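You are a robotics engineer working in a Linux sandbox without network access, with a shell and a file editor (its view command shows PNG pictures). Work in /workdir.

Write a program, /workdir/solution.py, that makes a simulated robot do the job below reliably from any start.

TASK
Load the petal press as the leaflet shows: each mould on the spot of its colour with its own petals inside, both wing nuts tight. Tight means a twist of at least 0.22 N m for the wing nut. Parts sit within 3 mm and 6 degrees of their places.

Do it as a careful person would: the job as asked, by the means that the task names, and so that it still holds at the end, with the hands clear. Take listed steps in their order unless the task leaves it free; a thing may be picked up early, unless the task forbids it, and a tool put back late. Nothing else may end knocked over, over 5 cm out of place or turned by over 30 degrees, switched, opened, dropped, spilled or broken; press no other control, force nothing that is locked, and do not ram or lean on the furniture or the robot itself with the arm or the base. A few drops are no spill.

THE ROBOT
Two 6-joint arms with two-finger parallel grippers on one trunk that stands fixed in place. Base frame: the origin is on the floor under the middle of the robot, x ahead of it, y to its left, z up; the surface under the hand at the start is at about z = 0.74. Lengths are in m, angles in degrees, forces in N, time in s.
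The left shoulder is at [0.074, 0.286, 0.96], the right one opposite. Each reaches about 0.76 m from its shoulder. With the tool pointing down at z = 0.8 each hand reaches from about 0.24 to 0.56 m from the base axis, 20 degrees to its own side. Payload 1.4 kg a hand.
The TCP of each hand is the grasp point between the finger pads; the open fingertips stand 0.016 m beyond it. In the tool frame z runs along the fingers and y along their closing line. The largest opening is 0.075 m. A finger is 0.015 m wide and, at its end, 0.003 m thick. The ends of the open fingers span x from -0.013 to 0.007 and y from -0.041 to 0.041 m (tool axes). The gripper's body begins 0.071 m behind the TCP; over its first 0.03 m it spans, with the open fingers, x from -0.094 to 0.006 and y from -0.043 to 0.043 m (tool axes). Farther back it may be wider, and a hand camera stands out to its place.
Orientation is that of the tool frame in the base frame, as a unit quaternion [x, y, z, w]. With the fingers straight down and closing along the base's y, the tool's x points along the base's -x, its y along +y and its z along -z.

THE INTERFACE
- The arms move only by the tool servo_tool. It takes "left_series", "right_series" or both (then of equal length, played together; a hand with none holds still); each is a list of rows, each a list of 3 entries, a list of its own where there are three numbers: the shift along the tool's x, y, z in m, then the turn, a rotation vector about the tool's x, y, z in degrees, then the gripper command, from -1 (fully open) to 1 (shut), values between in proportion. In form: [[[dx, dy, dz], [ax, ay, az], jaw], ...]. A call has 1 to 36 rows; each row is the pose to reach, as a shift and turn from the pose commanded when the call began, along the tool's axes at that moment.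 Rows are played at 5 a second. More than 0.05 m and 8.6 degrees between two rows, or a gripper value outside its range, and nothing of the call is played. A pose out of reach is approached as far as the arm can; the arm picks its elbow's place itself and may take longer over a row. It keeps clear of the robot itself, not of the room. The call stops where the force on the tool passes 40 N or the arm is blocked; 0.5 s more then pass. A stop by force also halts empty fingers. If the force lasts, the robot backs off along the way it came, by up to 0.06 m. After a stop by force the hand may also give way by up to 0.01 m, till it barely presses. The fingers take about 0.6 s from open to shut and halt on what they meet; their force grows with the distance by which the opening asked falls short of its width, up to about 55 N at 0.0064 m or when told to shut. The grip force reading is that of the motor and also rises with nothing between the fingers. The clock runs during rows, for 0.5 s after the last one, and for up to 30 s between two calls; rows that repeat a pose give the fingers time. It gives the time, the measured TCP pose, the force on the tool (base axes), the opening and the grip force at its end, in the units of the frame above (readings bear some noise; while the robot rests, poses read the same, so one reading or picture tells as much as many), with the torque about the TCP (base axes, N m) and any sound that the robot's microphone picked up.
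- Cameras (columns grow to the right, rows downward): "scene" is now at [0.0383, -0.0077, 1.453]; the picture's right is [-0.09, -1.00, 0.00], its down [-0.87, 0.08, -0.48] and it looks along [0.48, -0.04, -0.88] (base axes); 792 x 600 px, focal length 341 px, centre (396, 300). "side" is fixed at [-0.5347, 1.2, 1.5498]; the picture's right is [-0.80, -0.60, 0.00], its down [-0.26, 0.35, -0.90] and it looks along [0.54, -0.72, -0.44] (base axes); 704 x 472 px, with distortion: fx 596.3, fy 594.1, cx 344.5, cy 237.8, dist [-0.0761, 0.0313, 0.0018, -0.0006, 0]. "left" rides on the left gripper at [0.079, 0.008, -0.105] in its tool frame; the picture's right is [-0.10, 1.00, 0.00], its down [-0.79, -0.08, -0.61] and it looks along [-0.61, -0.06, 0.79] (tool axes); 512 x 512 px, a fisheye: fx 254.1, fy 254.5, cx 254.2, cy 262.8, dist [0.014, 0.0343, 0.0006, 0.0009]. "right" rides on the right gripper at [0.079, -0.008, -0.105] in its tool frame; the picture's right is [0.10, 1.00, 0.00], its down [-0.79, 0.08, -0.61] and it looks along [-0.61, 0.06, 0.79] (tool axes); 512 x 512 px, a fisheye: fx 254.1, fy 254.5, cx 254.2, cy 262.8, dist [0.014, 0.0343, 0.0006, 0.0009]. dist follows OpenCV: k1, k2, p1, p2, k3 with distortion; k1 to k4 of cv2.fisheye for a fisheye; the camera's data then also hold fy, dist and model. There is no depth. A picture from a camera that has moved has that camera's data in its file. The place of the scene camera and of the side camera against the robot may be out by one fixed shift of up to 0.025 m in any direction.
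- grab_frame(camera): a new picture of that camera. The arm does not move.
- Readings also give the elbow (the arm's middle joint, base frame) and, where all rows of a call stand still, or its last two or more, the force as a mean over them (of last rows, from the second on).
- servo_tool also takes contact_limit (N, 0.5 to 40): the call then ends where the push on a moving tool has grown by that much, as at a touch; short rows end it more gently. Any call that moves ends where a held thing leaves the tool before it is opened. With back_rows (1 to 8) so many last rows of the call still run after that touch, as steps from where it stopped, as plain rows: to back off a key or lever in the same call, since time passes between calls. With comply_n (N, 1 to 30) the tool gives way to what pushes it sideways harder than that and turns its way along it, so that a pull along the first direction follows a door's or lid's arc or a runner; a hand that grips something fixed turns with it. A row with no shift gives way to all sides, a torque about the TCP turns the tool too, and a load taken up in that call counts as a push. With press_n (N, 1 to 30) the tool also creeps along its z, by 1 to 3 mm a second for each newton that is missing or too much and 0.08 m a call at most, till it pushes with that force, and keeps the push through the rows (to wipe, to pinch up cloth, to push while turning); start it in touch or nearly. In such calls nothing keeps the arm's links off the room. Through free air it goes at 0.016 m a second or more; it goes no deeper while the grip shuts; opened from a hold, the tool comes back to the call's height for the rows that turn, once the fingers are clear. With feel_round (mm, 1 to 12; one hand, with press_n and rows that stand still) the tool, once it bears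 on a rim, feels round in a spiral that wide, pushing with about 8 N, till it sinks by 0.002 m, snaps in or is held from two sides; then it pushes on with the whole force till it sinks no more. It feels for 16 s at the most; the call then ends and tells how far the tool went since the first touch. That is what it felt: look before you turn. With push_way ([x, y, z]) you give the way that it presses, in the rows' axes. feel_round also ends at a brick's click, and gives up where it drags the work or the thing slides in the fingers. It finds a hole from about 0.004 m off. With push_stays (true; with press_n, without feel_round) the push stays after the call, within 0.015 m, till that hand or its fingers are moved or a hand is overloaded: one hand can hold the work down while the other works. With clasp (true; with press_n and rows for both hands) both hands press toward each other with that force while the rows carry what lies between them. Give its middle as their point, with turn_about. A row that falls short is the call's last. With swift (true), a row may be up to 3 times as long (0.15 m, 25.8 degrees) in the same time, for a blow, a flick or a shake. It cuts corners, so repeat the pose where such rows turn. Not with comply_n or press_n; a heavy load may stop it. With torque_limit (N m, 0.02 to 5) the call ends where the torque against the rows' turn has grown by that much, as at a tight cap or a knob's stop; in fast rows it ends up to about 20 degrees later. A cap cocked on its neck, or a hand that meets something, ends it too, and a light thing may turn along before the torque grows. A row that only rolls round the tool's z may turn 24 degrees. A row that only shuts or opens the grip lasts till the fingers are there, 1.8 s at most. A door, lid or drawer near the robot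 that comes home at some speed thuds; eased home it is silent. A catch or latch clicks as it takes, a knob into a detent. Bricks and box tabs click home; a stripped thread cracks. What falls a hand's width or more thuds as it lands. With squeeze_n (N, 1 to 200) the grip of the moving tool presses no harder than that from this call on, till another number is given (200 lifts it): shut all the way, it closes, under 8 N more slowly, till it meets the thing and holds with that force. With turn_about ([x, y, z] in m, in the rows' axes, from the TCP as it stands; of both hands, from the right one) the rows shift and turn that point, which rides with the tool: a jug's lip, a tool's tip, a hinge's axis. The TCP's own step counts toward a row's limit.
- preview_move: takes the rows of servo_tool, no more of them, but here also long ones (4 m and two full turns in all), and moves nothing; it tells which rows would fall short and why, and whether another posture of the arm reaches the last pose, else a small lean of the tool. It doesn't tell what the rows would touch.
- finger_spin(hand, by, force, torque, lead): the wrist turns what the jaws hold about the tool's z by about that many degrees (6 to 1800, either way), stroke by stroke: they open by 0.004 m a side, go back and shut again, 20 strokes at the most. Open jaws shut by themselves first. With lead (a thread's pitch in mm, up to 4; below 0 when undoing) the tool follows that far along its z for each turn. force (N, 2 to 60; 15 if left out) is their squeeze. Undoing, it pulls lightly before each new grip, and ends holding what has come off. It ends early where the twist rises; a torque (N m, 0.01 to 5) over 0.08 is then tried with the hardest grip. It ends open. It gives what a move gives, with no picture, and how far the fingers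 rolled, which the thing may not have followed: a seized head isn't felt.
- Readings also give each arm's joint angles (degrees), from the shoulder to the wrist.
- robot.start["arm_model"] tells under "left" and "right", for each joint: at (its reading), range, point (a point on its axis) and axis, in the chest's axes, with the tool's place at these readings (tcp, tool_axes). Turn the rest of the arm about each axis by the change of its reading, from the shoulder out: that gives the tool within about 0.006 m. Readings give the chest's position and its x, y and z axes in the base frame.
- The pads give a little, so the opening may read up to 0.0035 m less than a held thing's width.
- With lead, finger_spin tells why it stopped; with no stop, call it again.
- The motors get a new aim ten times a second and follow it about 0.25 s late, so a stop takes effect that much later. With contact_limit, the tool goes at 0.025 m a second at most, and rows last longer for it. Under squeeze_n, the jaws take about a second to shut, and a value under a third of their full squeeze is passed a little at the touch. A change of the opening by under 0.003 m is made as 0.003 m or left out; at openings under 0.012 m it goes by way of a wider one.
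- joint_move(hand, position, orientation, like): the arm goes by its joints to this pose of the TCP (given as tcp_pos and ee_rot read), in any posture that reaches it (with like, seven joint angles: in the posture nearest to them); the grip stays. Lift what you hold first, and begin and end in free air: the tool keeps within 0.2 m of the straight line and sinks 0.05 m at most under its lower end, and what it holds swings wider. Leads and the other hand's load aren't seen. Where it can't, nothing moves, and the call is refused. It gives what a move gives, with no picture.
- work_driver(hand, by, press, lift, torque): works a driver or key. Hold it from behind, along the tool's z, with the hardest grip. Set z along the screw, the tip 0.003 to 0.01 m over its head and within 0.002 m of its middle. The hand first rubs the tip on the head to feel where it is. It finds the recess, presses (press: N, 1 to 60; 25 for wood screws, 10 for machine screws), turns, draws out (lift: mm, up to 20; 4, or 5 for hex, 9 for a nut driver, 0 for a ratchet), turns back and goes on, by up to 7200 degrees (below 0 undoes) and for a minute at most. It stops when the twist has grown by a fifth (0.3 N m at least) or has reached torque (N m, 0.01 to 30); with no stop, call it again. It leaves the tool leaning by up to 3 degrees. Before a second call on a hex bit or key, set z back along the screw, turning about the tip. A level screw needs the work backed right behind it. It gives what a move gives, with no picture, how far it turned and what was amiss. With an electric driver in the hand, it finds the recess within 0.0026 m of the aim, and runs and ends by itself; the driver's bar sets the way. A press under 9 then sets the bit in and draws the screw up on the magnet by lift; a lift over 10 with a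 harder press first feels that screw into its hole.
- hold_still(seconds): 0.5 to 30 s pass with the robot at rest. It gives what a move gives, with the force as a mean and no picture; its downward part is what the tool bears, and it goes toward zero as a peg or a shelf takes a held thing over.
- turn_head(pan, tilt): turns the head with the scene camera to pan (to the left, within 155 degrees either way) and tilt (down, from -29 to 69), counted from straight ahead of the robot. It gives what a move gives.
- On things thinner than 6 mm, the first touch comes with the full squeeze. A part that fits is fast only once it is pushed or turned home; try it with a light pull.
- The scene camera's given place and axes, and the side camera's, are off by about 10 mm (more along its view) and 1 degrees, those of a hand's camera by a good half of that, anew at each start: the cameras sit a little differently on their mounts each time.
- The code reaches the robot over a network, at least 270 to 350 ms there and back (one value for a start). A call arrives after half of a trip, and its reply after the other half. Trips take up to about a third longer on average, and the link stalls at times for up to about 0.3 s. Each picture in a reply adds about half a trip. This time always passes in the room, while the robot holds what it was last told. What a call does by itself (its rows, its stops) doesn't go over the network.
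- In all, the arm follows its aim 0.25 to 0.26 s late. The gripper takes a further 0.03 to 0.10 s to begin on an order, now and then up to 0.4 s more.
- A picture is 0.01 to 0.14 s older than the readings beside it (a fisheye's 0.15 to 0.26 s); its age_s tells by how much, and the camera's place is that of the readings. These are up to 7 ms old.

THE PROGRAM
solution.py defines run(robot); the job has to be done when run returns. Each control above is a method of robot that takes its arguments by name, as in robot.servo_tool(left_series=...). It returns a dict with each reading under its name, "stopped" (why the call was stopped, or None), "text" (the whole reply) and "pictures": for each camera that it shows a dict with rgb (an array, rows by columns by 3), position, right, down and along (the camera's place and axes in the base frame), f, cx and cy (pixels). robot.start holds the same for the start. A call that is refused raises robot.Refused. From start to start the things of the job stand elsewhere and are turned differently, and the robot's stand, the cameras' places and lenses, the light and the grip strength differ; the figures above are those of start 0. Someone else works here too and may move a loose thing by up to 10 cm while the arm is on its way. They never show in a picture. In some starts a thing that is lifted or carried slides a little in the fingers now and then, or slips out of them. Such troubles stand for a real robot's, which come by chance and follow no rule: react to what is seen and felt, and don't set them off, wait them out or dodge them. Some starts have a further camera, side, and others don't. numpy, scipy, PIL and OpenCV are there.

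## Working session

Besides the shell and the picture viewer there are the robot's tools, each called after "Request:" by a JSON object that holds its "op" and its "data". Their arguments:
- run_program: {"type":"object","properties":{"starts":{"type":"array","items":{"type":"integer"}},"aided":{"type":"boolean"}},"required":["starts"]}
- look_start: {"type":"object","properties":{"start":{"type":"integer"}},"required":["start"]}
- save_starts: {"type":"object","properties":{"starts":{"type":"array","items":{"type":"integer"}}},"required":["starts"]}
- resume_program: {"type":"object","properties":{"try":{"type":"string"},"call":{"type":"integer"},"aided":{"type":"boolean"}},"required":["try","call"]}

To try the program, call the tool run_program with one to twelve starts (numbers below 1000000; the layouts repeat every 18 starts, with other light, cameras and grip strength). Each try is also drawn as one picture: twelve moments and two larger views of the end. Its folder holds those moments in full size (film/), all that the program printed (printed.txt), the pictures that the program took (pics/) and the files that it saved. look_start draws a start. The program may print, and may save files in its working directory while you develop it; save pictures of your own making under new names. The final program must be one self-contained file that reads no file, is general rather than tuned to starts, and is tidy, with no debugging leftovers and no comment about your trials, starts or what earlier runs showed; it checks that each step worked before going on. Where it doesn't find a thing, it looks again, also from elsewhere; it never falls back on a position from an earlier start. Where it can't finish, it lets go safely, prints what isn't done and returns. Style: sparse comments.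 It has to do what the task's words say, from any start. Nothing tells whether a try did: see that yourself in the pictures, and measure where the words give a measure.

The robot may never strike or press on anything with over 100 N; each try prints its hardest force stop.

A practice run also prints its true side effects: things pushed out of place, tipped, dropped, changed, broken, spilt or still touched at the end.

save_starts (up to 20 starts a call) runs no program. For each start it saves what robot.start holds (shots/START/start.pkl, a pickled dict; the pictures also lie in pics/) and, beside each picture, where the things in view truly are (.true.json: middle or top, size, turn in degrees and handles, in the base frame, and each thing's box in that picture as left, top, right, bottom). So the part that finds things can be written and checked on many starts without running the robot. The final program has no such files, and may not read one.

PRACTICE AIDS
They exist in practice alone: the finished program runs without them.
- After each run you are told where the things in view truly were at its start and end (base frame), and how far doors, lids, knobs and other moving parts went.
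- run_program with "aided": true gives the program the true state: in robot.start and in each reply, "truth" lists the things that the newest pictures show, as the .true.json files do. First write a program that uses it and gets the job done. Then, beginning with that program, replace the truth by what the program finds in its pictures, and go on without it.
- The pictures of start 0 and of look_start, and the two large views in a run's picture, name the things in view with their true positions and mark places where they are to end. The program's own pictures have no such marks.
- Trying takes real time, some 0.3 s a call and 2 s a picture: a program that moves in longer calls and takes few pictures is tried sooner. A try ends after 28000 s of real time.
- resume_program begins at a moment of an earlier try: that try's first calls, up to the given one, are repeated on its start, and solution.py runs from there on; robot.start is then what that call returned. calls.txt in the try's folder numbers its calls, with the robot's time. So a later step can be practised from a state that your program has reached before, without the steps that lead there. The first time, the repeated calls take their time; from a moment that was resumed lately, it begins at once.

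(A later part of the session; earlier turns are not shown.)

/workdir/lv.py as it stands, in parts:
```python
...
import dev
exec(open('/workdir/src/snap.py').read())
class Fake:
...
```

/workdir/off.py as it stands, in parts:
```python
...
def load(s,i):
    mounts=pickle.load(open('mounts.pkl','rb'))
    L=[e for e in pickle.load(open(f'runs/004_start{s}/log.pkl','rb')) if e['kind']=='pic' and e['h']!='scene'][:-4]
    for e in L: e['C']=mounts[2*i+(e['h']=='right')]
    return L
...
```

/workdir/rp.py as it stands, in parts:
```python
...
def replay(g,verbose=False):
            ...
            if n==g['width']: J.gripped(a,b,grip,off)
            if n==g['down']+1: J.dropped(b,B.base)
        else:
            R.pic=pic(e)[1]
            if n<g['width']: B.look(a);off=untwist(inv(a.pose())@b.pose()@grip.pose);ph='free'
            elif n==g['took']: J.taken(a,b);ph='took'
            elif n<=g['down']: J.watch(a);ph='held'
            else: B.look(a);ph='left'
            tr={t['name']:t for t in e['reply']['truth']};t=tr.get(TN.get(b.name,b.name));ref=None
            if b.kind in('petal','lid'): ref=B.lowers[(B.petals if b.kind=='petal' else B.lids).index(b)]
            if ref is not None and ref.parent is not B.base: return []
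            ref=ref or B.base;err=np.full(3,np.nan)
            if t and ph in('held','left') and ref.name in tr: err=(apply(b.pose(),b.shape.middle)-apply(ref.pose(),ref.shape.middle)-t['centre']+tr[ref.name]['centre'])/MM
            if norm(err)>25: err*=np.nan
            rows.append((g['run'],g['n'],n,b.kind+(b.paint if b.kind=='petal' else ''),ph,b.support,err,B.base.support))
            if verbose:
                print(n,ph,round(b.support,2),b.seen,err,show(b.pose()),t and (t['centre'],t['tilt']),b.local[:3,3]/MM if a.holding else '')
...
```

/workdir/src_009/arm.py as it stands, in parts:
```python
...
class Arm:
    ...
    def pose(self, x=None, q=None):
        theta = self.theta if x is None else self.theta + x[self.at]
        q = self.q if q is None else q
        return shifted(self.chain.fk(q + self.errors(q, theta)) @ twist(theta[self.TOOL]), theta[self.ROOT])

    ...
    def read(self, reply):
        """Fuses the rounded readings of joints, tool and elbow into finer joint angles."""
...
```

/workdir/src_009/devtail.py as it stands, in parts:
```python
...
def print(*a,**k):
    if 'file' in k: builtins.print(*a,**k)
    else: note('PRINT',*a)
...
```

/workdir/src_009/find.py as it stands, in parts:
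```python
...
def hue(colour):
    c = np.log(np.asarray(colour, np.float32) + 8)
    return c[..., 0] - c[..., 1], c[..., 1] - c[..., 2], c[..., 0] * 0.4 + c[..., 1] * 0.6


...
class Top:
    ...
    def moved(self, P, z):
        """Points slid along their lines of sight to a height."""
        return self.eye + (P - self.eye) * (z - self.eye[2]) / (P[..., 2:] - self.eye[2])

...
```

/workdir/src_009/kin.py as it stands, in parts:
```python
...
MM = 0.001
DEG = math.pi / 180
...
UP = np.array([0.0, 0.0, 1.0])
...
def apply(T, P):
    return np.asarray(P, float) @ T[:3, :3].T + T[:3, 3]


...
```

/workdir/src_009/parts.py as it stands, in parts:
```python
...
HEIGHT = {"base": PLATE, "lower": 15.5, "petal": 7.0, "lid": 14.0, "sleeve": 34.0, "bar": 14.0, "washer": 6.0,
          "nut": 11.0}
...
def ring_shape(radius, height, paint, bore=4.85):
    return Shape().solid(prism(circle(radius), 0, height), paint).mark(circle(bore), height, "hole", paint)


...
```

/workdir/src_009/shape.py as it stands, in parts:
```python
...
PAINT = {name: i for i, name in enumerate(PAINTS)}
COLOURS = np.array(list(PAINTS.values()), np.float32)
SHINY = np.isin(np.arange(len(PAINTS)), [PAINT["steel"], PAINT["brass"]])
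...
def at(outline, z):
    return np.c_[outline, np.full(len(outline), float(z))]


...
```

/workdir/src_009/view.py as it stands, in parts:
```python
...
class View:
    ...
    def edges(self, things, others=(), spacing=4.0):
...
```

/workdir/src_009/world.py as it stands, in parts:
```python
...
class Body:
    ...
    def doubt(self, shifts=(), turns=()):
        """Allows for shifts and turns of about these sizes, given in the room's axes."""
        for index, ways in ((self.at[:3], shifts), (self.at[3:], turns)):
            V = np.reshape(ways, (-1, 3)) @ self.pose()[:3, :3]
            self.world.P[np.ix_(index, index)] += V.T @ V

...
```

```bash
cd /workdir && cat > ed.py <<'E'
def ed(f,*pairs):
    p='/workdir/src/'+f+'.py';s=open(p).read()
    for a,b in zip(pairs[::2],pairs[1::2]):
        assert s.count(a)==1,(f,s.count(a),a[:70]);s=s.replace(a,b)
    open(p,'w').write(s)
E
python - <<'E'
from ed import ed
ed('find','''def hue(colour):
    c = np.log(np.asarray(colour, np.float32) + 8)
    return c[..., 0] - c[..., 1], c[..., 1] - c[..., 2], c[..., 0] * 0.4 + c[..., 1] * 0.6


''','')
ed('view','''def sample(''','''def hue(colour):
    c = np.log(np.asarray(colour, np.float32) + 8)
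    return c[..., 0] - c[..., 1], c[..., 1] - c[..., 2], c[..., 0] * 0.4 + c[..., 1] * 0.6


def likeness(colour, paint):
    """Whether colours could be these paints in any light, from 0 to 1; shadows are warmer."""
    seen, wanted = hue(colour), hue(COLOURS[paint])
    slack = np.where(SHINY[paint] | (paint == PAINT["hole"]), 9, 0.24 + 0.2 * np.hypot(*wanted[:2])).astype(np.float32)
    off = (np.square(seen[0] - wanted[0] - 0.03) + np.square(seen[1] - wanted[1] - 0.05)) / slack ** 2
    return 1 / (1 + off * off * off)


def sample(''',
'''        s = np.arange(-span - 1, span + 1.01, 0.5)
        c = sample(self.image, uv[:, None] + s[None, :, None] * normal[:, None])
''','''        s = np.arange(-span - 2, span + 1.01, 0.5)
        c = sample(self.image, uv[:, None] + s[None, :, None] * normal[:, None])
        own, c = likeness(c[:, :-6], edges.inner[:, None]), c[:, 2:]
''','''        return s[2:-2], r / np.clip((c[:, 4:] + c[:, :-4]).sum(-1) / edges.level[:, None], self.DIMMEST, 1)
''','''        return s[4:-2], r / np.clip((c[:, 4:] + c[:, :-4]).sum(-1) / edges.level[:, None], self.DIMMEST, 1), own
''','s, r = self.response','s, r, own = self.response','np.minimum(b, 0.8) / 0.8, 0)','np.minimum(b, 0.8) / 0.8 * own[:, 2:-2], 0)',
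'''        return np.clip(r / np.clip(np.einsum("hnc->hn", a + b) / edges.level, self.DIMMEST, 1), 0, 0.8) / 0.8
''','''        r /= np.clip(np.einsum("hnc->hn", a + b) / edges.level, self.DIMMEST, 1)
        return np.clip(r, 0, 0.8) / 0.8 * (likeness(a, edges.inner) if self.lens.k is not None else 1)
''',
'''            moved = np.zeros(len(edges))
''','''            moved, outline = np.zeros(len(edges)), edges.inner != edges.outer
''',
'''                for m, B in groups:
                    GW = G[m].T * w[m]
''','''                swell = w * outline / (np.bincount(edges.owner, w * outline)[edges.owner] + self.SWELL)
                for m, B in groups:
                    GW = G[m].T * w[m]
                    GW -= np.outer(GW @ outline[m], swell[m])
''','''                    moved[m] = G[m] @ (B @ step)
''','''                    moved[m] = G[m] @ (B @ step)
                    moved[m] += outline[m] * np.clip(swell[m] @ (target - moved)[m], -0.6, 0.6)
''','''    DIMMEST = 0.4
''','''    DIMMEST = 0.4
    SWELL = 8.0
''','''links their twists per unit of x."""''','''links their twists per unit of x.
        Each outline may swell or shrink a little, since blur and glare make it so."""')
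ed('parts','"slate": (94, 104, 97)','"slate": (97, 103, 93)','"teal": (74, 148, 126)','"teal": (82, 146, 124)','"red": (182, 58, 66), "black": (54, 53, 50)','"red": (180, 66, 72), "black": (57, 53, 46)',
'"yellow": (232, 190, 62), "orange": (232, 122, 52)','"yellow": (230, 190, 72), "orange": (230, 126, 62)','"beech": (212, 168, 108)','"beech": (212, 166, 102)')
ed('bench','ring_shape(9, HEIGHT["sleeve"], "black")','ring_shape(8.85, HEIGHT["sleeve"], "black", 4.55)')
ed('world','''    def doubt(self, shifts=(), turns=()):
        """Allows for shifts and turns of about these sizes, given in the room's axes."""
        for index, ways in ((self.at[:3], shifts), (self.at[3:], turns)):
            V = np.reshape(ways, (-1, 3)) @ self.pose()[:3, :3]
            self.world.P[np.ix_(index, index)] += V.T @ V
''','''    def doubt(self, shifts, turns, about):
        """Allows for shifts, and turns about a point, of about these sizes in the room's axes."""
        T, turns = self.pose(), np.reshape(turns, (-1, 3))
        V = np.r_[np.c_[shifts, np.zeros_like(shifts)], np.c_[np.cross(turns, T[:3, 3] - about), turns]]
        V = V @ np.kron(np.eye(2), T[:3, :3])
        self.world.P[np.ix_(self.at, self.at)] += V.T @ V
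''')
ed('job','''        body.doubt([MM * UP, 0.25 * MM * x, 0.1 * MM * y], [1.2 * DEG * y, 0.2 * DEG * x, 0.3 * DEG * UP])
''','''        pads = apply(arm.pose(), (0, 0, 12 * MM))
        body.doubt([MM * UP, 0.15 * MM * x, 0.1 * MM * y], [1.2 * DEG * y, 0.2 * DEG * x, 0.3 * DEG * UP], pads)
''','[5 * DEG * y, 2 * DEG * UP])','[5 * DEG * y, 2 * DEG * UP], pads)')
E
python rp.py 009
```

```text
bar free 0.98/0.95 took 0.95/0.88 held 0.91/0.83 left 0.94/0.91
lid free 0.96/0.89 took 0.94/0.87 held 0.81/0.71 n94 m[-0. 0.3 -0.7] rms[0.6 0.7 1. ] left 0.92/0.85 n21 m[-0.4 0.2 -0.5] rms[0.8 0.7 0.8]
lower free 0.94/0.86 took 0.85/0.64 held 0.79/0.56 left 0.95/0.91
nut free 0.75/0.68 took 0.71/0.52 held 0.76/0.67 left 0.84/0.75
petalorange free 0.78/0.71 took 0.66/0.66 held 0.98/0.95 n4 m[ 0.1 0.9 -0.4] rms[0.3 0.9 0.5] left 1.00/1.00 n1 m[-0.3 1.3 1. ] rms[0.3 1.3 1. ]
petalpink free 0.69/0.58 took 0.54/0.29 held 0.65/0.44 n39 m[-0.9 0.2 -0.4] rms[1.5 0.7 1.4] left 0.74/0.63 n6 m[-0.3 0.1 0.7] rms[0.9 0.7 1.8]
petalpurple free 0.94/0.90 took 0.88/0.71 held 0.93/0.85 n29 m[ 0.1 0. -1.9] rms[0.7 0.5 2. ] left 0.99/0.96 n6 m[-0.6 -0.2 0.4] rms[0.7 0.6 0.5]
petalred free 0.92/0.82 took 0.85/0.62 held 0.93/0.80 n48 m[ 1.1 0. -2. ] rms[1.2 0.4 2.1] left 0.89/0.75 n9 m[-0. -0.2 -0. ] rms[0.7 0.5 3. ]
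sleeve free 0.87/0.78 took 0.77/0.65 held 0.84/0.72 left 0.56/0.41
washer free 0.76/0.66 took 0.68/0.58 held 0.71/0.58 left 0.76/0.66
17 of 160 3:231petalred(hhhh) 3:714nut(t) 5:184petalred(thhhl) 5:859nut(t) 8:135petalred(h) 9:169petalpink(h) 9:492sleeve(l) 10:386petalpurple(hhhh) 12:17lower(h) 14:145petalred(l) 14:175petalpink(hhl) 15:127petalpink(th) 16:117lower(t) 17:154petalred(hl) 17:246petalpink(hhhhh) 17:738sleeve(tl) 17:1031washer(tl) 153 s  File "<stdin>", line 69
    ''','[5 * DEG * y, 2 * DEG * UP])','[5 * DEG * y, 2 * DEG * UP], pads)')
    ^
SyntaxError: unterminated triple-quoted string literal (detected at line 69)
```

```bash
cd /workdir && cat > ed.py <<'E'
"""ed.py < script ; blocks: '@@ file', then old text, '==>' , new text, '--' between edits"""
import sys,re
files={}
for f,body in re.findall(r'^@@ (\w+)\n(.*?)(?=^@@ |\Z)',sys.stdin.read(),re.S|re.M):
    p='/workdir/src/'+f+'.py';s=files.get(p) or open(p).read()
    for e in re.split(r'^--\n',body,flags=re.M):
        a,b=re.split(r'^==>\n',e,flags=re.M)
        if b: a,b=a[:-1],b[:-1]
        assert s.count(a)==1,(f,s.count(a),a[:90]);s=s.replace(a,b)
    files[p]=s
for p,s in files.items(): compile(s,p,'exec');open(p,'w').write(s)
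E
python ed.py <<'E' && python rp.py 009
@@ find
def hue(colour):
    c = np.log(np.asarray(colour, np.float32) + 8)
    return c[..., 0] - c[..., 1], c[..., 1] - c[..., 2], c[..., 0] * 0.4 + c[..., 1] * 0.6


==>
@@ view
def sample(
==>
def hue(colour):
    c = np.log(np.asarray(colour, np.float32) + 8)
    return c[..., 0] - c[..., 1], c[..., 1] - c[..., 2], c[..., 0] * 0.4 + c[..., 1] * 0.6


def likeness(colour, paint):
    """Whether colours could be these paints in any light, from 0 to 1; shadows are warmer."""
    seen, wanted = hue(colour), hue(COLOURS[paint])
    slack = np.where(SHINY[paint] | (paint == PAINT["hole"]), 9, 0.24 + 0.2 * np.hypot(*wanted[:2])).astype(np.float32)
    off = (np.square(seen[0] - wanted[0] - 0.03) + np.square(seen[1] - wanted[1] - 0.05)) / slack ** 2
    return 1 / (1 + off * off * off)


def sample(
--
        s = np.arange(-span - 1, span + 1.01, 0.5)
        c = sample(self.image, uv[:, None] + s[None, :, None] * normal[:, None])
==>
        s = np.arange(-span - 2, span + 1.01, 0.5)
        c = sample(self.image, uv[:, None] + s[None, :, None] * normal[:, None])
        own, c = likeness(c[:, :-6], edges.inner[:, None]), c[:, 2:]
--
        return s[2:-2], r / np.clip((c[:, 4:] + c[:, :-4]).sum(-1) / edges.level[:, None], self.DIMMEST, 1)
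==>
        return s[4:-2], r / np.clip((c[:, 4:] + c[:, :-4]).sum(-1) / edges.level[:, None], self.DIMMEST, 1), own
--
s, r = self.response
==>
s, r, own = self.response
--
np.minimum(b, 0.8) / 0.8, 0)
==>
np.minimum(b, 0.8) / 0.8 * own[:, 2:-2], 0)
--
        return np.clip(r / np.clip(np.einsum("hnc->hn", a + b) / edges.level, self.DIMMEST, 1), 0, 0.8) / 0.8
==>
        r /= np.clip(np.einsum("hnc->hn", a + b) / edges.level, self.DIMMEST, 1)
        return np.clip(r, 0, 0.8) / 0.8 * (likeness(a, edges.inner) if self.lens.k is not None else 1)
--
            moved = np.zeros(len(edges))
==>
            moved, outline = np.zeros(len(edges)), edges.inner != edges.outer
--
                for m, B in groups:
                    GW = G[m].T * w[m]
==>
                swell = w * outline / (np.bincount(edges.owner, w * outline)[edges.owner] + self.SWELL)
                for m, B in groups:
                    GW = G[m].T * w[m]
                    GW -= np.outer(GW @ outline[m], swell[m])
--
                    moved[m] = G[m] @ (B @ step)
==>
                    moved[m] = G[m] @ (B @ step)
                    moved[m] += outline[m] * np.clip(swell[m] @ (target - moved)[m], -0.6, 0.6)
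--
    DIMMEST = 0.4
==>
    DIMMEST = 0.4
    SWELL = 8.0
--
links their twists per unit of x."""
==>
links their twists per unit of x.
        Each outline may swell or shrink a little, as blur and glare make it do."""
@@ parts
"slate": (94, 104, 97)
==>
"slate": (97, 103, 93)
--
"teal": (74, 148, 126), "yellow": (232, 190, 62), "orange": (232, 122, 52)
==>
"teal": (82, 146, 124), "yellow": (230, 190, 72), "orange": (230, 126, 62)
--
"red": (182, 58, 66), "black": (54, 53, 50)
==>
"red": (180, 66, 72), "black": (57, 53, 46)
--
(212, 168, 108)
==>
(212, 166, 102)
@@ bench
ring_shape(9, HEIGHT["sleeve"], "black")
==>
ring_shape(8.85, HEIGHT["sleeve"], "black", 4.55)
@@ world
    def doubt(self, shifts=(), turns=()):
        """Allows for shifts and turns of about these sizes, given in the room's axes."""
        for index, ways in ((self.at[:3], shifts), (self.at[3:], turns)):
            V = np.reshape(ways, (-1, 3)) @ self.pose()[:3, :3]
            self.world.P[np.ix_(index, index)] += V.T @ V
==>
    def doubt(self, shifts, turns, about):
        """Allows for shifts, and turns about a point, of about these sizes in the room's axes."""
        T, turns = self.pose(), np.reshape(turns, (-1, 3))
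        V = np.r_[np.c_[shifts, np.zeros_like(shifts)], np.c_[np.cross(turns, T[:3, 3] - about), turns]]
        V = V @ np.kron(np.eye(2), T[:3, :3])
        self.world.P[np.ix_(self.at, self.at)] += V.T @ V
@@ job
        body.doubt([MM * UP, 0.25 * MM * x, 0.1 * MM * y], [1.2 * DEG * y, 0.2 * DEG * x, 0.3 * DEG * UP])
==>
        pads = apply(arm.pose(), (0, 0, 12 * MM))
        body.doubt([MM * UP, 0.15 * MM * x, 0.1 * MM * y], [1.2 * DEG * y, 0.2 * DEG * x, 0.3 * DEG * UP], pads)
--
[5 * DEG * y, 2 * DEG * UP])
==>
[5 * DEG * y, 2 * DEG * UP], pads)
E
```

```text
Traceback (most recent call last):
  File "/workdir/ed.py", line 9, in <module>
    assert s.count(a)==1,(f,s.count(a),a[:90]);s=s.replace(a,b)
           ^^^^^^^^^^^^^
AssertionError: ('parts', 0, '"slate": (94, 104, 97)')
```

```bash
cd /workdir && ls -t /tmp/bash_jobs.*/ | head -3; ls /tmp/bash_jobs.*/$(ls -t /tmp/bash_jobs.*/ | sed -n 2p)
cat > ed.py <<'E'
"""ed.py < script ; edits: old text, '==>' , new text, '--' between edits; the source file is found by itself"""
import sys,re
t=sys.stdin.read();open('/workdir/last.ed','w').write(t)
F={p:open(p).read() for p in ['/workdir/src/%s.py'%f for f in 'kin cam shape view parts world find arm bench plan job snap devtail'.split()]}
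for e in re.split(r'^--\n',t,flags=re.M):
    a,b=re.split(r'^==>\n',e,flags=re.M)
    if b: a,b=a[:-1],b[:-1]
    assert sum(s.count(a) for s in F.values())==1,([s.count(a) for s in F.values()],a[:90])
    F={p:s.replace(a,b) for p,s in F.items()}
for p,s in F.items(): compile(s,p,'exec')
for p,s in F.items(): open(p,'w').write(s)
E
python ed.py <<'E' && python rp.py 009
def hue(colour):
    c = np.log(np.asarray(colour, np.float32) + 8)
    return c[..., 0] - c[..., 1], c[..., 1] - c[..., 2], c[..., 0] * 0.4 + c[..., 1] * 0.6


==>
--
def sample(
==>
def hue(colour):
    c = np.log(np.asarray(colour, np.float32) + 8)
    return c[..., 0] - c[..., 1], c[..., 1] - c[..., 2], c[..., 0] * 0.4 + c[..., 1] * 0.6


def likeness(colour, paint):
    """Whether colours could be these paints in any light, from 0 to 1; shadows are warmer."""
    seen, wanted = hue(colour), hue(COLOURS[paint])
    slack = np.where(SHINY[paint] | (paint == PAINT["hole"]), 9, 0.24 + 0.2 * np.hypot(*wanted[:2])).astype(np.float32)
    off = (np.square(seen[0] - wanted[0] - 0.03) + np.square(seen[1] - wanted[1] - 0.05)) / slack ** 2
    return 1 / (1 + off * off * off)


def sample(
--
        s = np.arange(-span - 1, span + 1.01, 0.5)
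        c = sample(self.image, uv[:, None] + s[None, :, None] * normal[:, None])
==>
        s = np.arange(-span - 2, span + 1.01, 0.5)
        c = sample(self.image, uv[:, None] + s[None, :, None] * normal[:, None])
        own, c = likeness(c[:, :-6], edges.inner[:, None]), c[:, 2:]
--
        return s[2:-2], r / np.clip((c[:, 4:] + c[:, :-4]).sum(-1) / edges.level[:, None], self.DIMMEST, 1)
==>
        return s[4:-2], r / np.clip((c[:, 4:] + c[:, :-4]).sum(-1) / edges.level[:, None], self.DIMMEST, 1), own
--
s, r = self.response
==>
s, r, own = self.response
--
np.minimum(b, 0.8) / 0.8, 0)
==>
np.minimum(b, 0.8) / 0.8 * own[:, 2:-2], 0)
--
        return np.clip(r / np.clip(np.einsum("hnc->hn", a + b) / edges.level, self.DIMMEST, 1), 0, 0.8) / 0.8
==>
        r /= np.clip(np.einsum("hnc->hn", a + b) / edges.level, self.DIMMEST, 1)
        return np.clip(r, 0, 0.8) / 0.8 * (likeness(a, edges.inner) if self.lens.k is not None else 1)
--
            moved = np.zeros(len(edges))
==>
            moved, outline = np.zeros(len(edges)), edges.inner != edges.outer
--
                for m, B in groups:
                    GW = G[m].T * w[m]
==>
                swell = w * outline / (np.bincount(edges.owner, w * outline)[edges.owner] + self.SWELL)
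                for m, B in groups:
                    GW = G[m].T * w[m]
                    GW -= np.outer(GW @ outline[m], swell[m])
--
                    moved[m] = G[m] @ (B @ step)
==>
                    moved[m] = G[m] @ (B @ step)
                    moved[m] += outline[m] * np.clip(swell[m] @ (target - moved)[m], -0.6, 0.6)
--
    DIMMEST = 0.4
==>
    DIMMEST = 0.4
    SWELL = 8.0
--
links their twists per unit of x."""
==>
links their twists per unit of x.
        Each outline may swell or shrink a little, as blur and glare make it do."""
--
"slate": (94, 104, 97)
==>
"slate": (97, 103, 93)
--
"teal": (74, 148, 126), "yellow": (232, 190, 62), "orange": (232, 122, 52)
==>
"teal": (82, 146, 124), "yellow": (230, 190, 72), "orange": (230, 126, 62)
--
"red": (182, 58, 66), "black": (54, 53, 50)
==>
"red": (180, 66, 72), "black": (57, 53, 46)
--
(212, 168, 108)
==>
(212, 166, 102)
--
ring_shape(9, HEIGHT["sleeve"], "black")
==>
ring_shape(8.85, HEIGHT["sleeve"], "black", 4.55)
--
    def doubt(self, shifts=(), turns=()):
        """Allows for shifts and turns of about these sizes, given in the room's axes."""
        for index, ways in ((self.at[:3], shifts), (self.at[3:], turns)):
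            V = np.reshape(ways, (-1, 3)) @ self.pose()[:3, :3]
            self.world.P[np.ix_(index, index)] += V.T @ V
==>
    def doubt(self, shifts, turns, about):
        """Allows for shifts, and turns about a point, of about these sizes in the room's axes."""
        T, turns = self.pose(), np.reshape(turns, (-1, 3))
        V = np.r_[np.c_[shifts, np.zeros_like(shifts)], np.c_[np.cross(turns, T[:3, 3] - about), turns]]
        V = V @ np.kron(np.eye(2), T[:3, :3])
        self.world.P[np.ix_(self.at, self.at)] += V.T @ V
--
        body.doubt([MM * UP, 0.25 * MM * x, 0.1 * MM * y], [1.2 * DEG * y, 0.2 * DEG * x, 0.3 * DEG * UP])
==>
        pads = apply(arm.pose(), (0, 0, 12 * MM))
        body.doubt([MM * UP, 0.15 * MM * x, 0.1 * MM * y], [1.2 * DEG * y, 0.2 * DEG * x, 0.3 * DEG * UP], pads)
--
[5 * DEG * y, 2 * DEG * UP])
==>
[5 * DEG * y, 2 * DEG * UP], pads)
E
```

```text
8d2b716177ba
8d2b716177ba
bar free 0.98/0.94 took 0.95/0.91 held 0.91/0.83 left 0.94/0.91
lid free 0.96/0.90 took 0.94/0.87 held 0.81/0.70 n94 m[-0.1 0.4 -0.2] rms[0.6 0.9 0.7] left 0.91/0.87 n21 m[-0.5 0.3 0.1] rms[0.9 0.9 0.7]
lower free 0.91/0.84 took 0.84/0.75 held 0.78/0.58 left 0.94/0.90
nut free 0.76/0.69 took 0.74/0.57 held 0.77/0.69 left 0.83/0.69
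petalorange free 0.78/0.71 took 0.72/0.72 held 0.98/0.95 n4 m[ 0.1 1. -0.3] rms[0.3 1. 0.4] left 0.85/0.85 n1 m[-0.3 1.3 1. ] rms[0.3 1.3 1. ]
petalpink free 0.70/0.59 took 0.55/0.32 held 0.67/0.51 n39 m[-0.6 0.2 -0.1] rms[0.9 0.7 0.9] left 0.78/0.60 n6 m[-0.2 0.3 1.1] rms[0.5 0.8 1.4]
petalpurple free 0.92/0.86 took 0.96/0.90 held 0.89/0.79 n29 m[-0.1 -0.1 -1.5] rms[0.6 0.5 1.6] left 0.85/0.71 n6 m[-0.7 -0.3 1.1] rms[0.9 0.8 1.2]
petalred free 0.93/0.84 took 0.84/0.61 held 0.91/0.82 n48 m[ 0.8 -0. -1.5] rms[0.9 0.4 1.6] left 0.72/0.60 n9 m[-0.4 -0.2 0.5] rms[0.9 0.4 2.6]
sleeve free 0.92/0.88 took 0.86/0.73 held 0.90/0.81 left 0.55/0.34
washer free 0.79/0.68 took 0.76/0.67 held 0.75/0.61 left 0.77/0.62
18 of 160 0:42lower(h) 0:229lid(hhhl) 0:565sleeve(l) 3:231petalred(h) 3:609sleeve(l) 5:184petalred(tl) 5:225petalpink(l) 5:859nut(t) 9:169petalpink(h) 9:492sleeve(l) 10:386petalpurple(hhh) 12:17lower(h) 14:175petalpink(h) 15:127petalpink(t) 16:117lower(t) 17:154petalred(l) 17:738sleeve(tl) 17:1031washer(tl) 171 s
```

```bash
cd /workdir && sed -i "s/tr={t\['name'\]:t for t in e\['reply'\]\['truth'\]};/tr={t['name'].replace('petal press ',''):t for t in e['reply']['truth']};/" rp.py && python rp.py 009 lower sleeve washer bar && python -c "
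import pickle,numpy as np
A=pickle.load(open('rp.pkl','rb'));D={}
for a in A:
    if a[4]=='held' and not np.isnan(a[6][0]): D.setdefault((a[3],a[0][9:],a[1]),[]).append(a[6])
for k in('lower','sleeve','washer','bar'): print(k,' '.join('%s:%d=%.1f'%(q[1],q[2],np.mean(v,0)[2]) for q,v in D.items() if q[0]==k))"
```

```text
bar free 0.98/0.94 took 0.95/0.91 held 0.91/0.83 n37 m[ 0.3 0. -1.3] rms[0.6 0.4 1.7] left 0.94/0.91 n10 m[ 0. -0.1 -0.4] rms[0.4 0.4 2.1]
lower free 0.91/0.84 took 0.84/0.75 held 0.78/0.58 n158 m[-0.1 -0.1 -0.2] rms[0.6 1. 0.9] left 0.94/0.90 n39 m[-0.1 -0. 0.5] rms[0.5 0.8 0.8]
sleeve free 0.92/0.88 took 0.86/0.73 held 0.90/0.81 n31 m[-0. -0.1 -1.2] rms[1.1 0.9 2.1] left 0.55/0.34 n7 m[-0.5 -0.2 -0.8] rms[1.3 0.5 1.1]
washer free 0.79/0.68 took 0.76/0.67 held 0.75/0.61 n31 m[ 0.5 0.3 -1.3] rms[1. 0.7 1.4] left 0.77/0.62 n8 m[0.3 0.5 0.6] rms[0.9 0.8 5.3]
15 of 87 0:42lower(h) 0:565sleeve(l) 3:609sleeve(l) 5:117lower(h) 6:870sleeve(hh) 9:492sleeve(l) 9:565washer(h) 10:925bar(hh) 12:17lower(h) 12:640bar(hh) 16:117lower(t) 17:38lower(hhh) 17:738sleeve(thhhl) 17:839bar(l) 17:1031washer(tl) 103 s
lower 0:17=-0.8 0:42=-0.3 0:69=0.9 0:91=-0.5 3:24=-0.5 3:49=0.8 3:91=-0.6 5:17=-0.2 5:52=0.2 5:117=1.4 5:167=-0.6 6:17=0.0 6:61=1.4 6:111=1.8 6:169=-0.9 8:17=-0.0 9:17=-0.6 9:35=-0.9 9:73=-1.0 9:114=-0.8 10:17=-0.7 10:58=0.8 10:225=1.8 10:276=-1.4 12:17=-0.5 12:35=-0.8 12:55=0.0 12:94=-0.1 14:17=-0.3 14:49=-0.4 14:79=-0.5 14:118=-0.9 15:17=-0.6 15:42=-1.6 16:17=-1.3 16:80=-0.8 16:117=-0.4 16:214=-0.6 17:17=-0.7 17:38=1.1 17:74=0.3
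sleeve 0:544=-0.8 3:590=-0.3 5:688=-0.4 6:870=-2.3 9:492=-0.7 10:586=-1.4 15:575=-1.0 16:861=1.5 17:738=-5.4
washer 0:612=-0.2 3:683=-1.4 5:787=-0.7 6:935=-1.6 9:565=-1.9 14:670=-1.4 15:638=-1.1 17:1031=-1.4
bar 0:587=-0.6 3:634=-1.1 5:768=0.9 6:895=-1.4 9:547=-2.0 10:925=-1.8 12:640=-2.8 14:642=-1.2 15:620=-1.8 16:937=-0.7 17:839=-1.6
```

```bash
cd /workdir && cat build.sh && wc src/*.py && cat src/devhead.py src/kin.py src/arm.py
```

```text
#!/bin/bash
cd /workdir/src
M="kin.py cam.py shape.py view.py parts.py world.py find.py arm.py bench.py plan.py job.py"
cat devhead.py $M snap.py devtail.py "$@" > ../solution.py
python -c "import ast;ast.parse(open('/workdir/solution.py').read())"
   168   1111   9198 src/arm.py
   150    905   7793 src/bench.py
    38    211   1590 src/cam.py
     2      3     49 src/devhead.py
    32    106   1863 src/devtail.py
   149    949   7320 src/find.py
   364   2035  17618 src/job.py
   154    664   4575 src/kin.py
   105    595   4357 src/parts.py
   202   1543  11061 src/plan.py
    45     91   2127 src/probe1.py
    66    131   3052 src/probe2.py
    34     88   1634 src/probe3.py
    45     76   1963 src/probe4.py
    96    537   4142 src/shape.py
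    19     85   1006 src/snap.py
   221   1530  11533 src/view.py
   156    800   6666 src/world.py
   108    304   6520 src/x1.py
    10     32    488 src/x2.py
  2164  11796 104555 total
import os
os.environ['OPENBLAS_NUM_THREADS']='1'
import math

import cv2
import numpy as np
from scipy.spatial import ConvexHull
from scipy.spatial.transform import Rotation

MM = 0.001
DEG = math.pi / 180
TABLE = 0.74
UP = np.array([0.0, 0.0, 1.0])
DOWN = np.diag([-1.0, 1.0, -1.0])


# ---------------------------------------------------------------- geometry

def rot(v):
    return cv2.Rodrigues(np.array(v, float).reshape(3))[0]


def rotvec(R):
    return Rotation.from_matrix(R).as_rotvec()


def rot_axis(k, a):
    a = np.asarray(a, float)
    R = np.zeros(a.shape + (3, 3))
    i, j = (k + 1) % 3, (k + 2) % 3
    R[..., k, k] = 1
    R[..., i, i] = R[..., j, j] = np.cos(a)
    R[..., j, i] = np.sin(a)
    R[..., i, j] = -R[..., j, i]
    return R


def pose(R=np.eye(3), p=(0, 0, 0)):
    p = np.asarray(p, float)
    T = np.zeros(np.broadcast_shapes(R.shape[:-2], p.shape[:-1]) + (4, 4))
    T[..., :3, :3], T[..., :3, 3], T[..., 3, 3] = R, p, 1
    return T


def flat(x, y, z, yaw=0.0):
    return pose(rot_axis(2, yaw), (x, y, z))


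def inv(T):
    R = np.swapaxes(T[..., :3, :3], -1, -2)
    return pose(R, -(R @ T[..., :3, 3:])[..., 0])


def apply(T, P):
    return np.asarray(P, float) @ T[:3, :3].T + T[:3, 3]


def shifted(T, d):
    T = T.copy()
    T[..., :3, 3] += d
    return T


def raised(T, height):
    return shifted(T, np.multiply.outer(height, UP))


def turned(T, point, angle):
    return flat(*point, angle) @ flat(*-point) @ T


def yaw_of(T):
    return math.atan2(T[1, 0] - T[0, 1], T[0, 0] + T[1, 1])


def tilt_of(T):
    return math.acos(np.clip(T[2, 2], -1, 1))


def wrap(a, period=2 * math.pi):
    return (a + period / 2) % period - period / 2


def norm(v):
    return np.linalg.norm(v, axis=-1)


def unit(v):
    return v / np.maximum(norm(v), 1e-12)[..., None]


def twist(x):
    return pose(rot(x[3:6]), x[:3])


def untwist(T):
    return np.r_[T[:3, 3], rotvec(T[:3, :3])]


class Chain:
    """Closed-form kinematics; the left arm's readings are mirrored onto the right arm's convention."""
    HUB, UPPER, FORE, CRANK, WRIST = 0.02, 0.264, 0.245, 0.06, 0.074
    HAND = np.array([0.044, 0.0, 0.1663])
    ALIGN = np.array([[0, 0, 1.0], [0, 1, 0], [-1, 0, 0]])
    LOW = np.radians([-140, -88, 27, -88, -88, -118])
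    HIGH = np.radians([140, 118, 175, 88, 88, 118])

    def __init__(self, side):
        self.side = side
        self.root = np.array([0.06, 0.3 * side, 0.96])

    def joints(self, reading):
        q = np.radians(np.array(reading)[[0, 1, 3, 4, 5, 6]] - [0, 0, 0, 0, 90, 0])
        return q * [-self.side, 1, 1, 1, -self.side, -self.side]

    def frames(self, q):
        A = rot_axis(2, q[0])
        B = A @ rot_axis(1, q[1] + q[2] - math.pi / 2)
        C = B @ rot_axis(1, q[3])
        R = C @ rot_axis(2, -q[4]) @ rot_axis(0, q[5]) @ self.ALIGN
        shoulder = self.root + self.HUB * A[:, 0]
        elbow = shoulder + self.UPPER * (A[:, 0] * math.sin(q[1]) + UP * math.cos(q[1]))
        pitch = elbow + B @ (self.FORE, 0, self.CRANK)
        wrist = pitch + self.WRIST * C[:, 0]
        points = np.array([self.root, shoulder, elbow, pitch, wrist, wrist])
        axes = np.array([UP, A[:, 1], A[:, 1], A[:, 1], -C[:, 2], R[:, 2]])
        return pose(R, wrist + R @ self.HAND), points, axes

    def fk(self, q):
        return self.frames(q)[0]

    def jacobian(self, q):
        T, points, axes = self.frames(q)
        return np.c_[np.cross(axes, T[:3, 3] - points), axes].T

    def ik(self, T):
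        """Joint angles for tool poses, and the least margin to a limit (below 0: out of reach)."""
        R = T[..., :3, :3]
        w = T[..., :3, 3] - R @ self.HAND - self.root
        swing = np.arctan2(w[..., 1], w[..., 0])
        M = rot_axis(2, -swing) @ R @ self.ALIGN.T
        pitch = np.arctan2(-M[..., 2, 0], M[..., 0, 0])
        sway = -np.arcsin(np.clip(M[..., 1, 0], -1, 1))
        roll = np.arctan2(-M[..., 1, 2], M[..., 1, 1])
        r = np.hypot(w[..., 0], w[..., 1]) - self.HUB - self.WRIST * np.cos(pitch)
        h = w[..., 2] + self.WRIST * np.sin(pitch)
        fore = math.hypot(self.FORE, self.CRANK)
        c = (r * r + h * h - self.UPPER ** 2 - fore ** 2) / (2 * self.UPPER * fore)
        bend = np.arccos(np.clip(c, -1, 1))
        lift = np.arctan2(r, h) - np.arctan2(fore * np.sin(bend), self.UPPER + fore * np.cos(bend))
        elbow = bend + math.atan2(self.CRANK, self.FORE)
        q = np.stack([swing, lift, elbow, pitch - lift - elbow + math.pi / 2, sway, roll], -1)
        return q, self.margin(q)

    def margin(self, q):
        return np.minimum(q - self.LOW, self.HIGH - q).min(-1)


# ---------------------------------------------------------------- the arms

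class Trouble(Exception):
    """A step did not work out; the caller looks again and tries anew."""


class Arm:
    """Works in true poses: the differences from the motors' readings are learnt from the hand's pictures."""
    FRICTION = np.radians([0.22, 0.7, -0.55, 0.65, 0.55, 0.42])
    STIFFNESS = np.array([80, 80, 80, 10, 10, 10.0])
    SHAKE = [a * (-1) ** i for i, a in enumerate(np.linspace(3, 1, 10))] + [0]
    OFFSET, PLAY, TOOL, ROOT, SAG = slice(0, 6), slice(6, 12), slice(12, 18), slice(18, 21), slice(21, 25)
    FINGERS = [(side, finger_shape(side), finger_shape(side, 1.0)) for side in (1, -1)]
    SKIN = np.array([2.1, 0.2, -4]) * MM
    PALM = palm_shape()
    WIDE = 0.075

    def __init__(self, world, robot, name):
        self.world, self.robot, self.name = world, robot, name
        self.chain = Chain(1 if name == "left" else -1)
        self.ready, self.rest = (np.radians([swing * self.chain.side, -5, 110, 75, 0, 0]) for swing in (0, 75))
        self.at = world.claim(self, 25)
        self.theta = np.zeros(25)
        world.reset(self.at, np.r_[np.radians([0.7, 0.9, 1.2, 2.4, 1.8, 1.6] + [0.13] * 6), sigmas(0.7, 1.2, 0.4, 0.4),
                                   0.012, 0.005, 0.005, np.radians([0.6, 0.8, 1, 0.4])])
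        self.goal = None
        self.bias = np.zeros(6)
        self.opening, self.holding, self.parked, self.adrift = self.WIDE, None, False, True
        self.camera = Body(world, name + " camera")
        self.fingers = [Body(world, "finger", "finger", shape) for _, shape, _ in self.FINGERS]
        self.screens = [(f[2], finger) for f, finger in zip(self.FINGERS, self.fingers)] + [(self.PALM, self)]
        self.q = self.chain.joints(robot.start[name + "_joint angles"])
        self.read(robot.start)
        mount = inv(self.chain.fk(self.q)) @ camera_pose(robot.start["pictures"][name])
        self.camera.put(self.pose() @ mount, sigmas(4.5, 4.5, 0.4, 0.4), self)

    def errors(self, q, theta):
        fore = q[..., 1] + q[..., 2]
        load = np.stack([np.sin(q[..., 1]) + 0.75 * np.sin(fore) - 1.1, np.sin(fore) - 0.8,
                         np.sin(fore + q[..., 3]), np.sin(q[..., 4])], -1)
        error = np.zeros_like(q) + theta[self.OFFSET] + theta[self.PLAY]
        error[..., 1:5] += load * theta[self.SAG]
        return error

    def pose(self, x=None, q=None):
        theta = self.theta if x is None else self.theta + x[self.at]
        q = self.q if q is None else q
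        return shifted(self.chain.fk(q + self.errors(q, theta)) @ twist(theta[self.TOOL]), theta[self.ROOT])

    def link(self):
        J, R = self.chain.jacobian(self.q + self.errors(self.q, self.theta)), self.pose()[:3, :3]
        own = J @ np.array([self.errors(self.q, e) for e in np.eye(25)]).T
        own[:, self.TOOL] = np.kron(np.eye(2), R)
        own[:3, self.ROOT] = np.eye(3)
        L = np.zeros((6, len(self.world.P)))
        L[:, self.at] = own
        return L

    def absorb(self, x):
        self.theta += x[self.at]

    def solve(self, T):
        """The readings at which the tool truly has these poses, and their margin to the joints' limits."""
        q = self.chain.ik(shifted(T, -self.theta[self.ROOT]) @ inv(twist(self.theta[self.TOOL])))[0]
        q = q - self.errors(q - self.errors(q, self.theta), self.theta)
        return q, self.chain.margin(q)

    def near(self, T, margin=2 * DEG):
        """Joint angles for a pose, leant and drawn in as little as the arm's reach asks."""
        out = unit((T[:3, 3] - self.chain.root) * (1, 1, 0))
        steps = grid(np.radians(np.arange(-30, 42, 1.5)), np.arange(0, 0.2, 0.01))
        steps = steps[np.argsort(abs(steps[:, 0]) + 12 * steps[:, 1], kind="stable")]
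        leans = Rotation.from_rotvec(steps[:, :1] * np.cross(out, UP)).as_matrix()
        q, room = self.solve(pose(leans @ T[:3, :3], T[:3, 3] - steps[:, 1:] * out))
        q[:, 5] = np.clip(q[:, 5], self.chain.LOW[5] + 1.01 * margin, self.chain.HIGH[5] - 1.01 * margin)
        fits = np.nonzero(self.chain.margin(q) >= margin)[0]
        if not len(fits):
            raise Trouble("out of reach")
        return q[fits[0]]

    def read(self, reply):
        """Fuses the rounded readings of joints, tool and elbow into finer joint angles."""
        self.reply, name = reply, self.name
        q = self.chain.joints(reply[name + "_joint angles"])
        T, points, axes = self.chain.frames(q)
        J, elbow = self.chain.jacobian(q), np.zeros((3, 6))
        elbow[:, :2] = np.cross(axes[:2], points[2] - points[:2]).T
        turn = rotvec(Rotation.from_quat(reply[name + "_ee_rot"]).as_matrix() @ T[:3, :3].T)
        A = np.r_[np.eye(6) / 5, J[:3], J[3:] / 8, elbow / 2]
        b = np.r_[np.zeros(6), reply[name + "_tcp_pos"] - T[:3, 3], turn / 8, (reply[name + "_elbow"] - points[2]) / 2]
        q = q + np.linalg.lstsq(A, b, rcond=None)[0]
        travel, self.q = norm(q - self.q), q
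        self.world.fade(self.at[self.PLAY], 0.7 * math.exp(-travel / 0.3), 0.13 * DEG)
        self.world.loosen(self.at[self.ROOT], 0.3 * MM * math.sqrt(travel))
        self.width = reply[name + "_width"]
        for (side, _, _), finger in zip(self.FINGERS, self.fingers):
            finger.put(self.pose() @ pose(p=self.SKIN + (0, side * self.width / 2, 0)), 1e-5 + np.eye(6)[1] * 1e-4, self)

    def anchor(self, q):
        """A move by the joints, after which the commanded pose is known exactly."""
        T = self.chain.fk(q)
        reply = self.robot.joint_move(hand=self.name, position=T[:3, 3].tolist(),
                                      orientation=Rotation.from_matrix(T[:3, :3]).as_quat().tolist())
        self.read(reply)
        self.goal, self.adrift = (self.q, True) if reply["stopped"] else (q, False)

    def play(self, path, pace=0.04, **options):
        """Runs through joint poses; an entry may be a (pose, opening) pair."""
        steps, last = [], self.goal
        for entry in path:
            q, self.opening = entry if isinstance(entry, tuple) else (entry, self.opening)
            for n in range(1, 500):
                qs = np.linspace(last, q, n + 1)
                Ts = np.array([self.chain.fk(v) for v in qs])
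                D = inv(Ts[:-1]) @ Ts[1:]
                if norm(D[:, :3, 3]).max() < pace and norm(rotvec(D[:, :3, :3])).max() < 8.3 * DEG:
                    break
            steps += [(v, T, self.opening) for v, T in zip(qs[1:], Ts[1:])]
            last = q
        self.parked = False
        for k in range(0, len(steps), 36):
            start, rows = inv(self.chain.fk(self.goal)), []
            for _, T, opening in steps[k:k + 36]:
                x = untwist(start @ T)
                rows.append([x[:3].tolist(), np.degrees(x[3:]).tolist(), float(np.clip(1 - 2 * opening / self.WIDE, -1, 1))])
            reply = self.robot.servo_tool(**{self.name + "_series": rows}, **options)
            self.read(reply)
            self.goal = steps[k + len(rows) - 1][0]
            if reply["stopped"]:
                self.goal, self.adrift = self.q, True
                raise Trouble("the %s arm stopped: %s" % (self.name, reply["stopped"]))
            if "out of reach" in reply["text"]:
                self.anchor(self.goal)

    def settle(self, path):
        """Ends a move by rocking the joints out of their friction, so that they come to rest where they should."""
        self.play([q - self.bias for q in path + [path[-1] + a * self.FRICTION for a in self.SHAKE]])
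        note("rest", np.degrees(self.q - path[-1]), (self.pose() - self.pose(q=path[-1]))[:3, 3] / MM)
        self.bias += 0.35 * np.clip(self.q - path[-1], -0.5 * DEG, 0.5 * DEG)

    def glide(self, T, step=6 * MM, press=0.0):
        """Straight up or down to a pose, with a push at the end if asked."""
        height = self.pose()[2, 3] - T[2, 3]
        heights = np.linspace(height, 0, int(abs(height) / step) + 3)[1:]
        path = self.led([self.near(raised(T, h), 0.0) for h in heights])
        self.play(path + [path[-1] + self.strain(path[-1], T[:3, 3], f) for f in np.linspace(0, press, 2 + int(press))])

    def rise(self, height):
        self.glide(raised(self.pose(), height))

    def jaws(self, opening, **options):
        """Opens or shuts the fingers with the arm slack where it stands."""
        self.play([self.q - self.bias] * 2 + [(self.q - self.bias, opening)] * 3, **options)

    def rates(self, q, point):
        """The twist of a point that rides on the tool, per unit of each joint."""
        return lever(self.chain.jacobian(q + self.errors(q, self.theta)), self.pose(q=q)[:3, 3], point)

    def strain(self, q, point, force, torque=0.0):
        """How far the soft joints have to be aimed beyond q to press down and to twist about the vertical."""
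        return self.rates(q, point).T @ (0, 0, -force, 0, 0, torque) / self.STIFFNESS

    def led(self, path):
        """Aims each joint ahead by its friction, so that a steady move follows the path."""
        speed = np.gradient(np.array([self.q, *path]), axis=0)[1:]
        return list(path + abs(self.FRICTION) * np.clip(speed / (0.08 * DEG), -1, 1) - self.bias)
```

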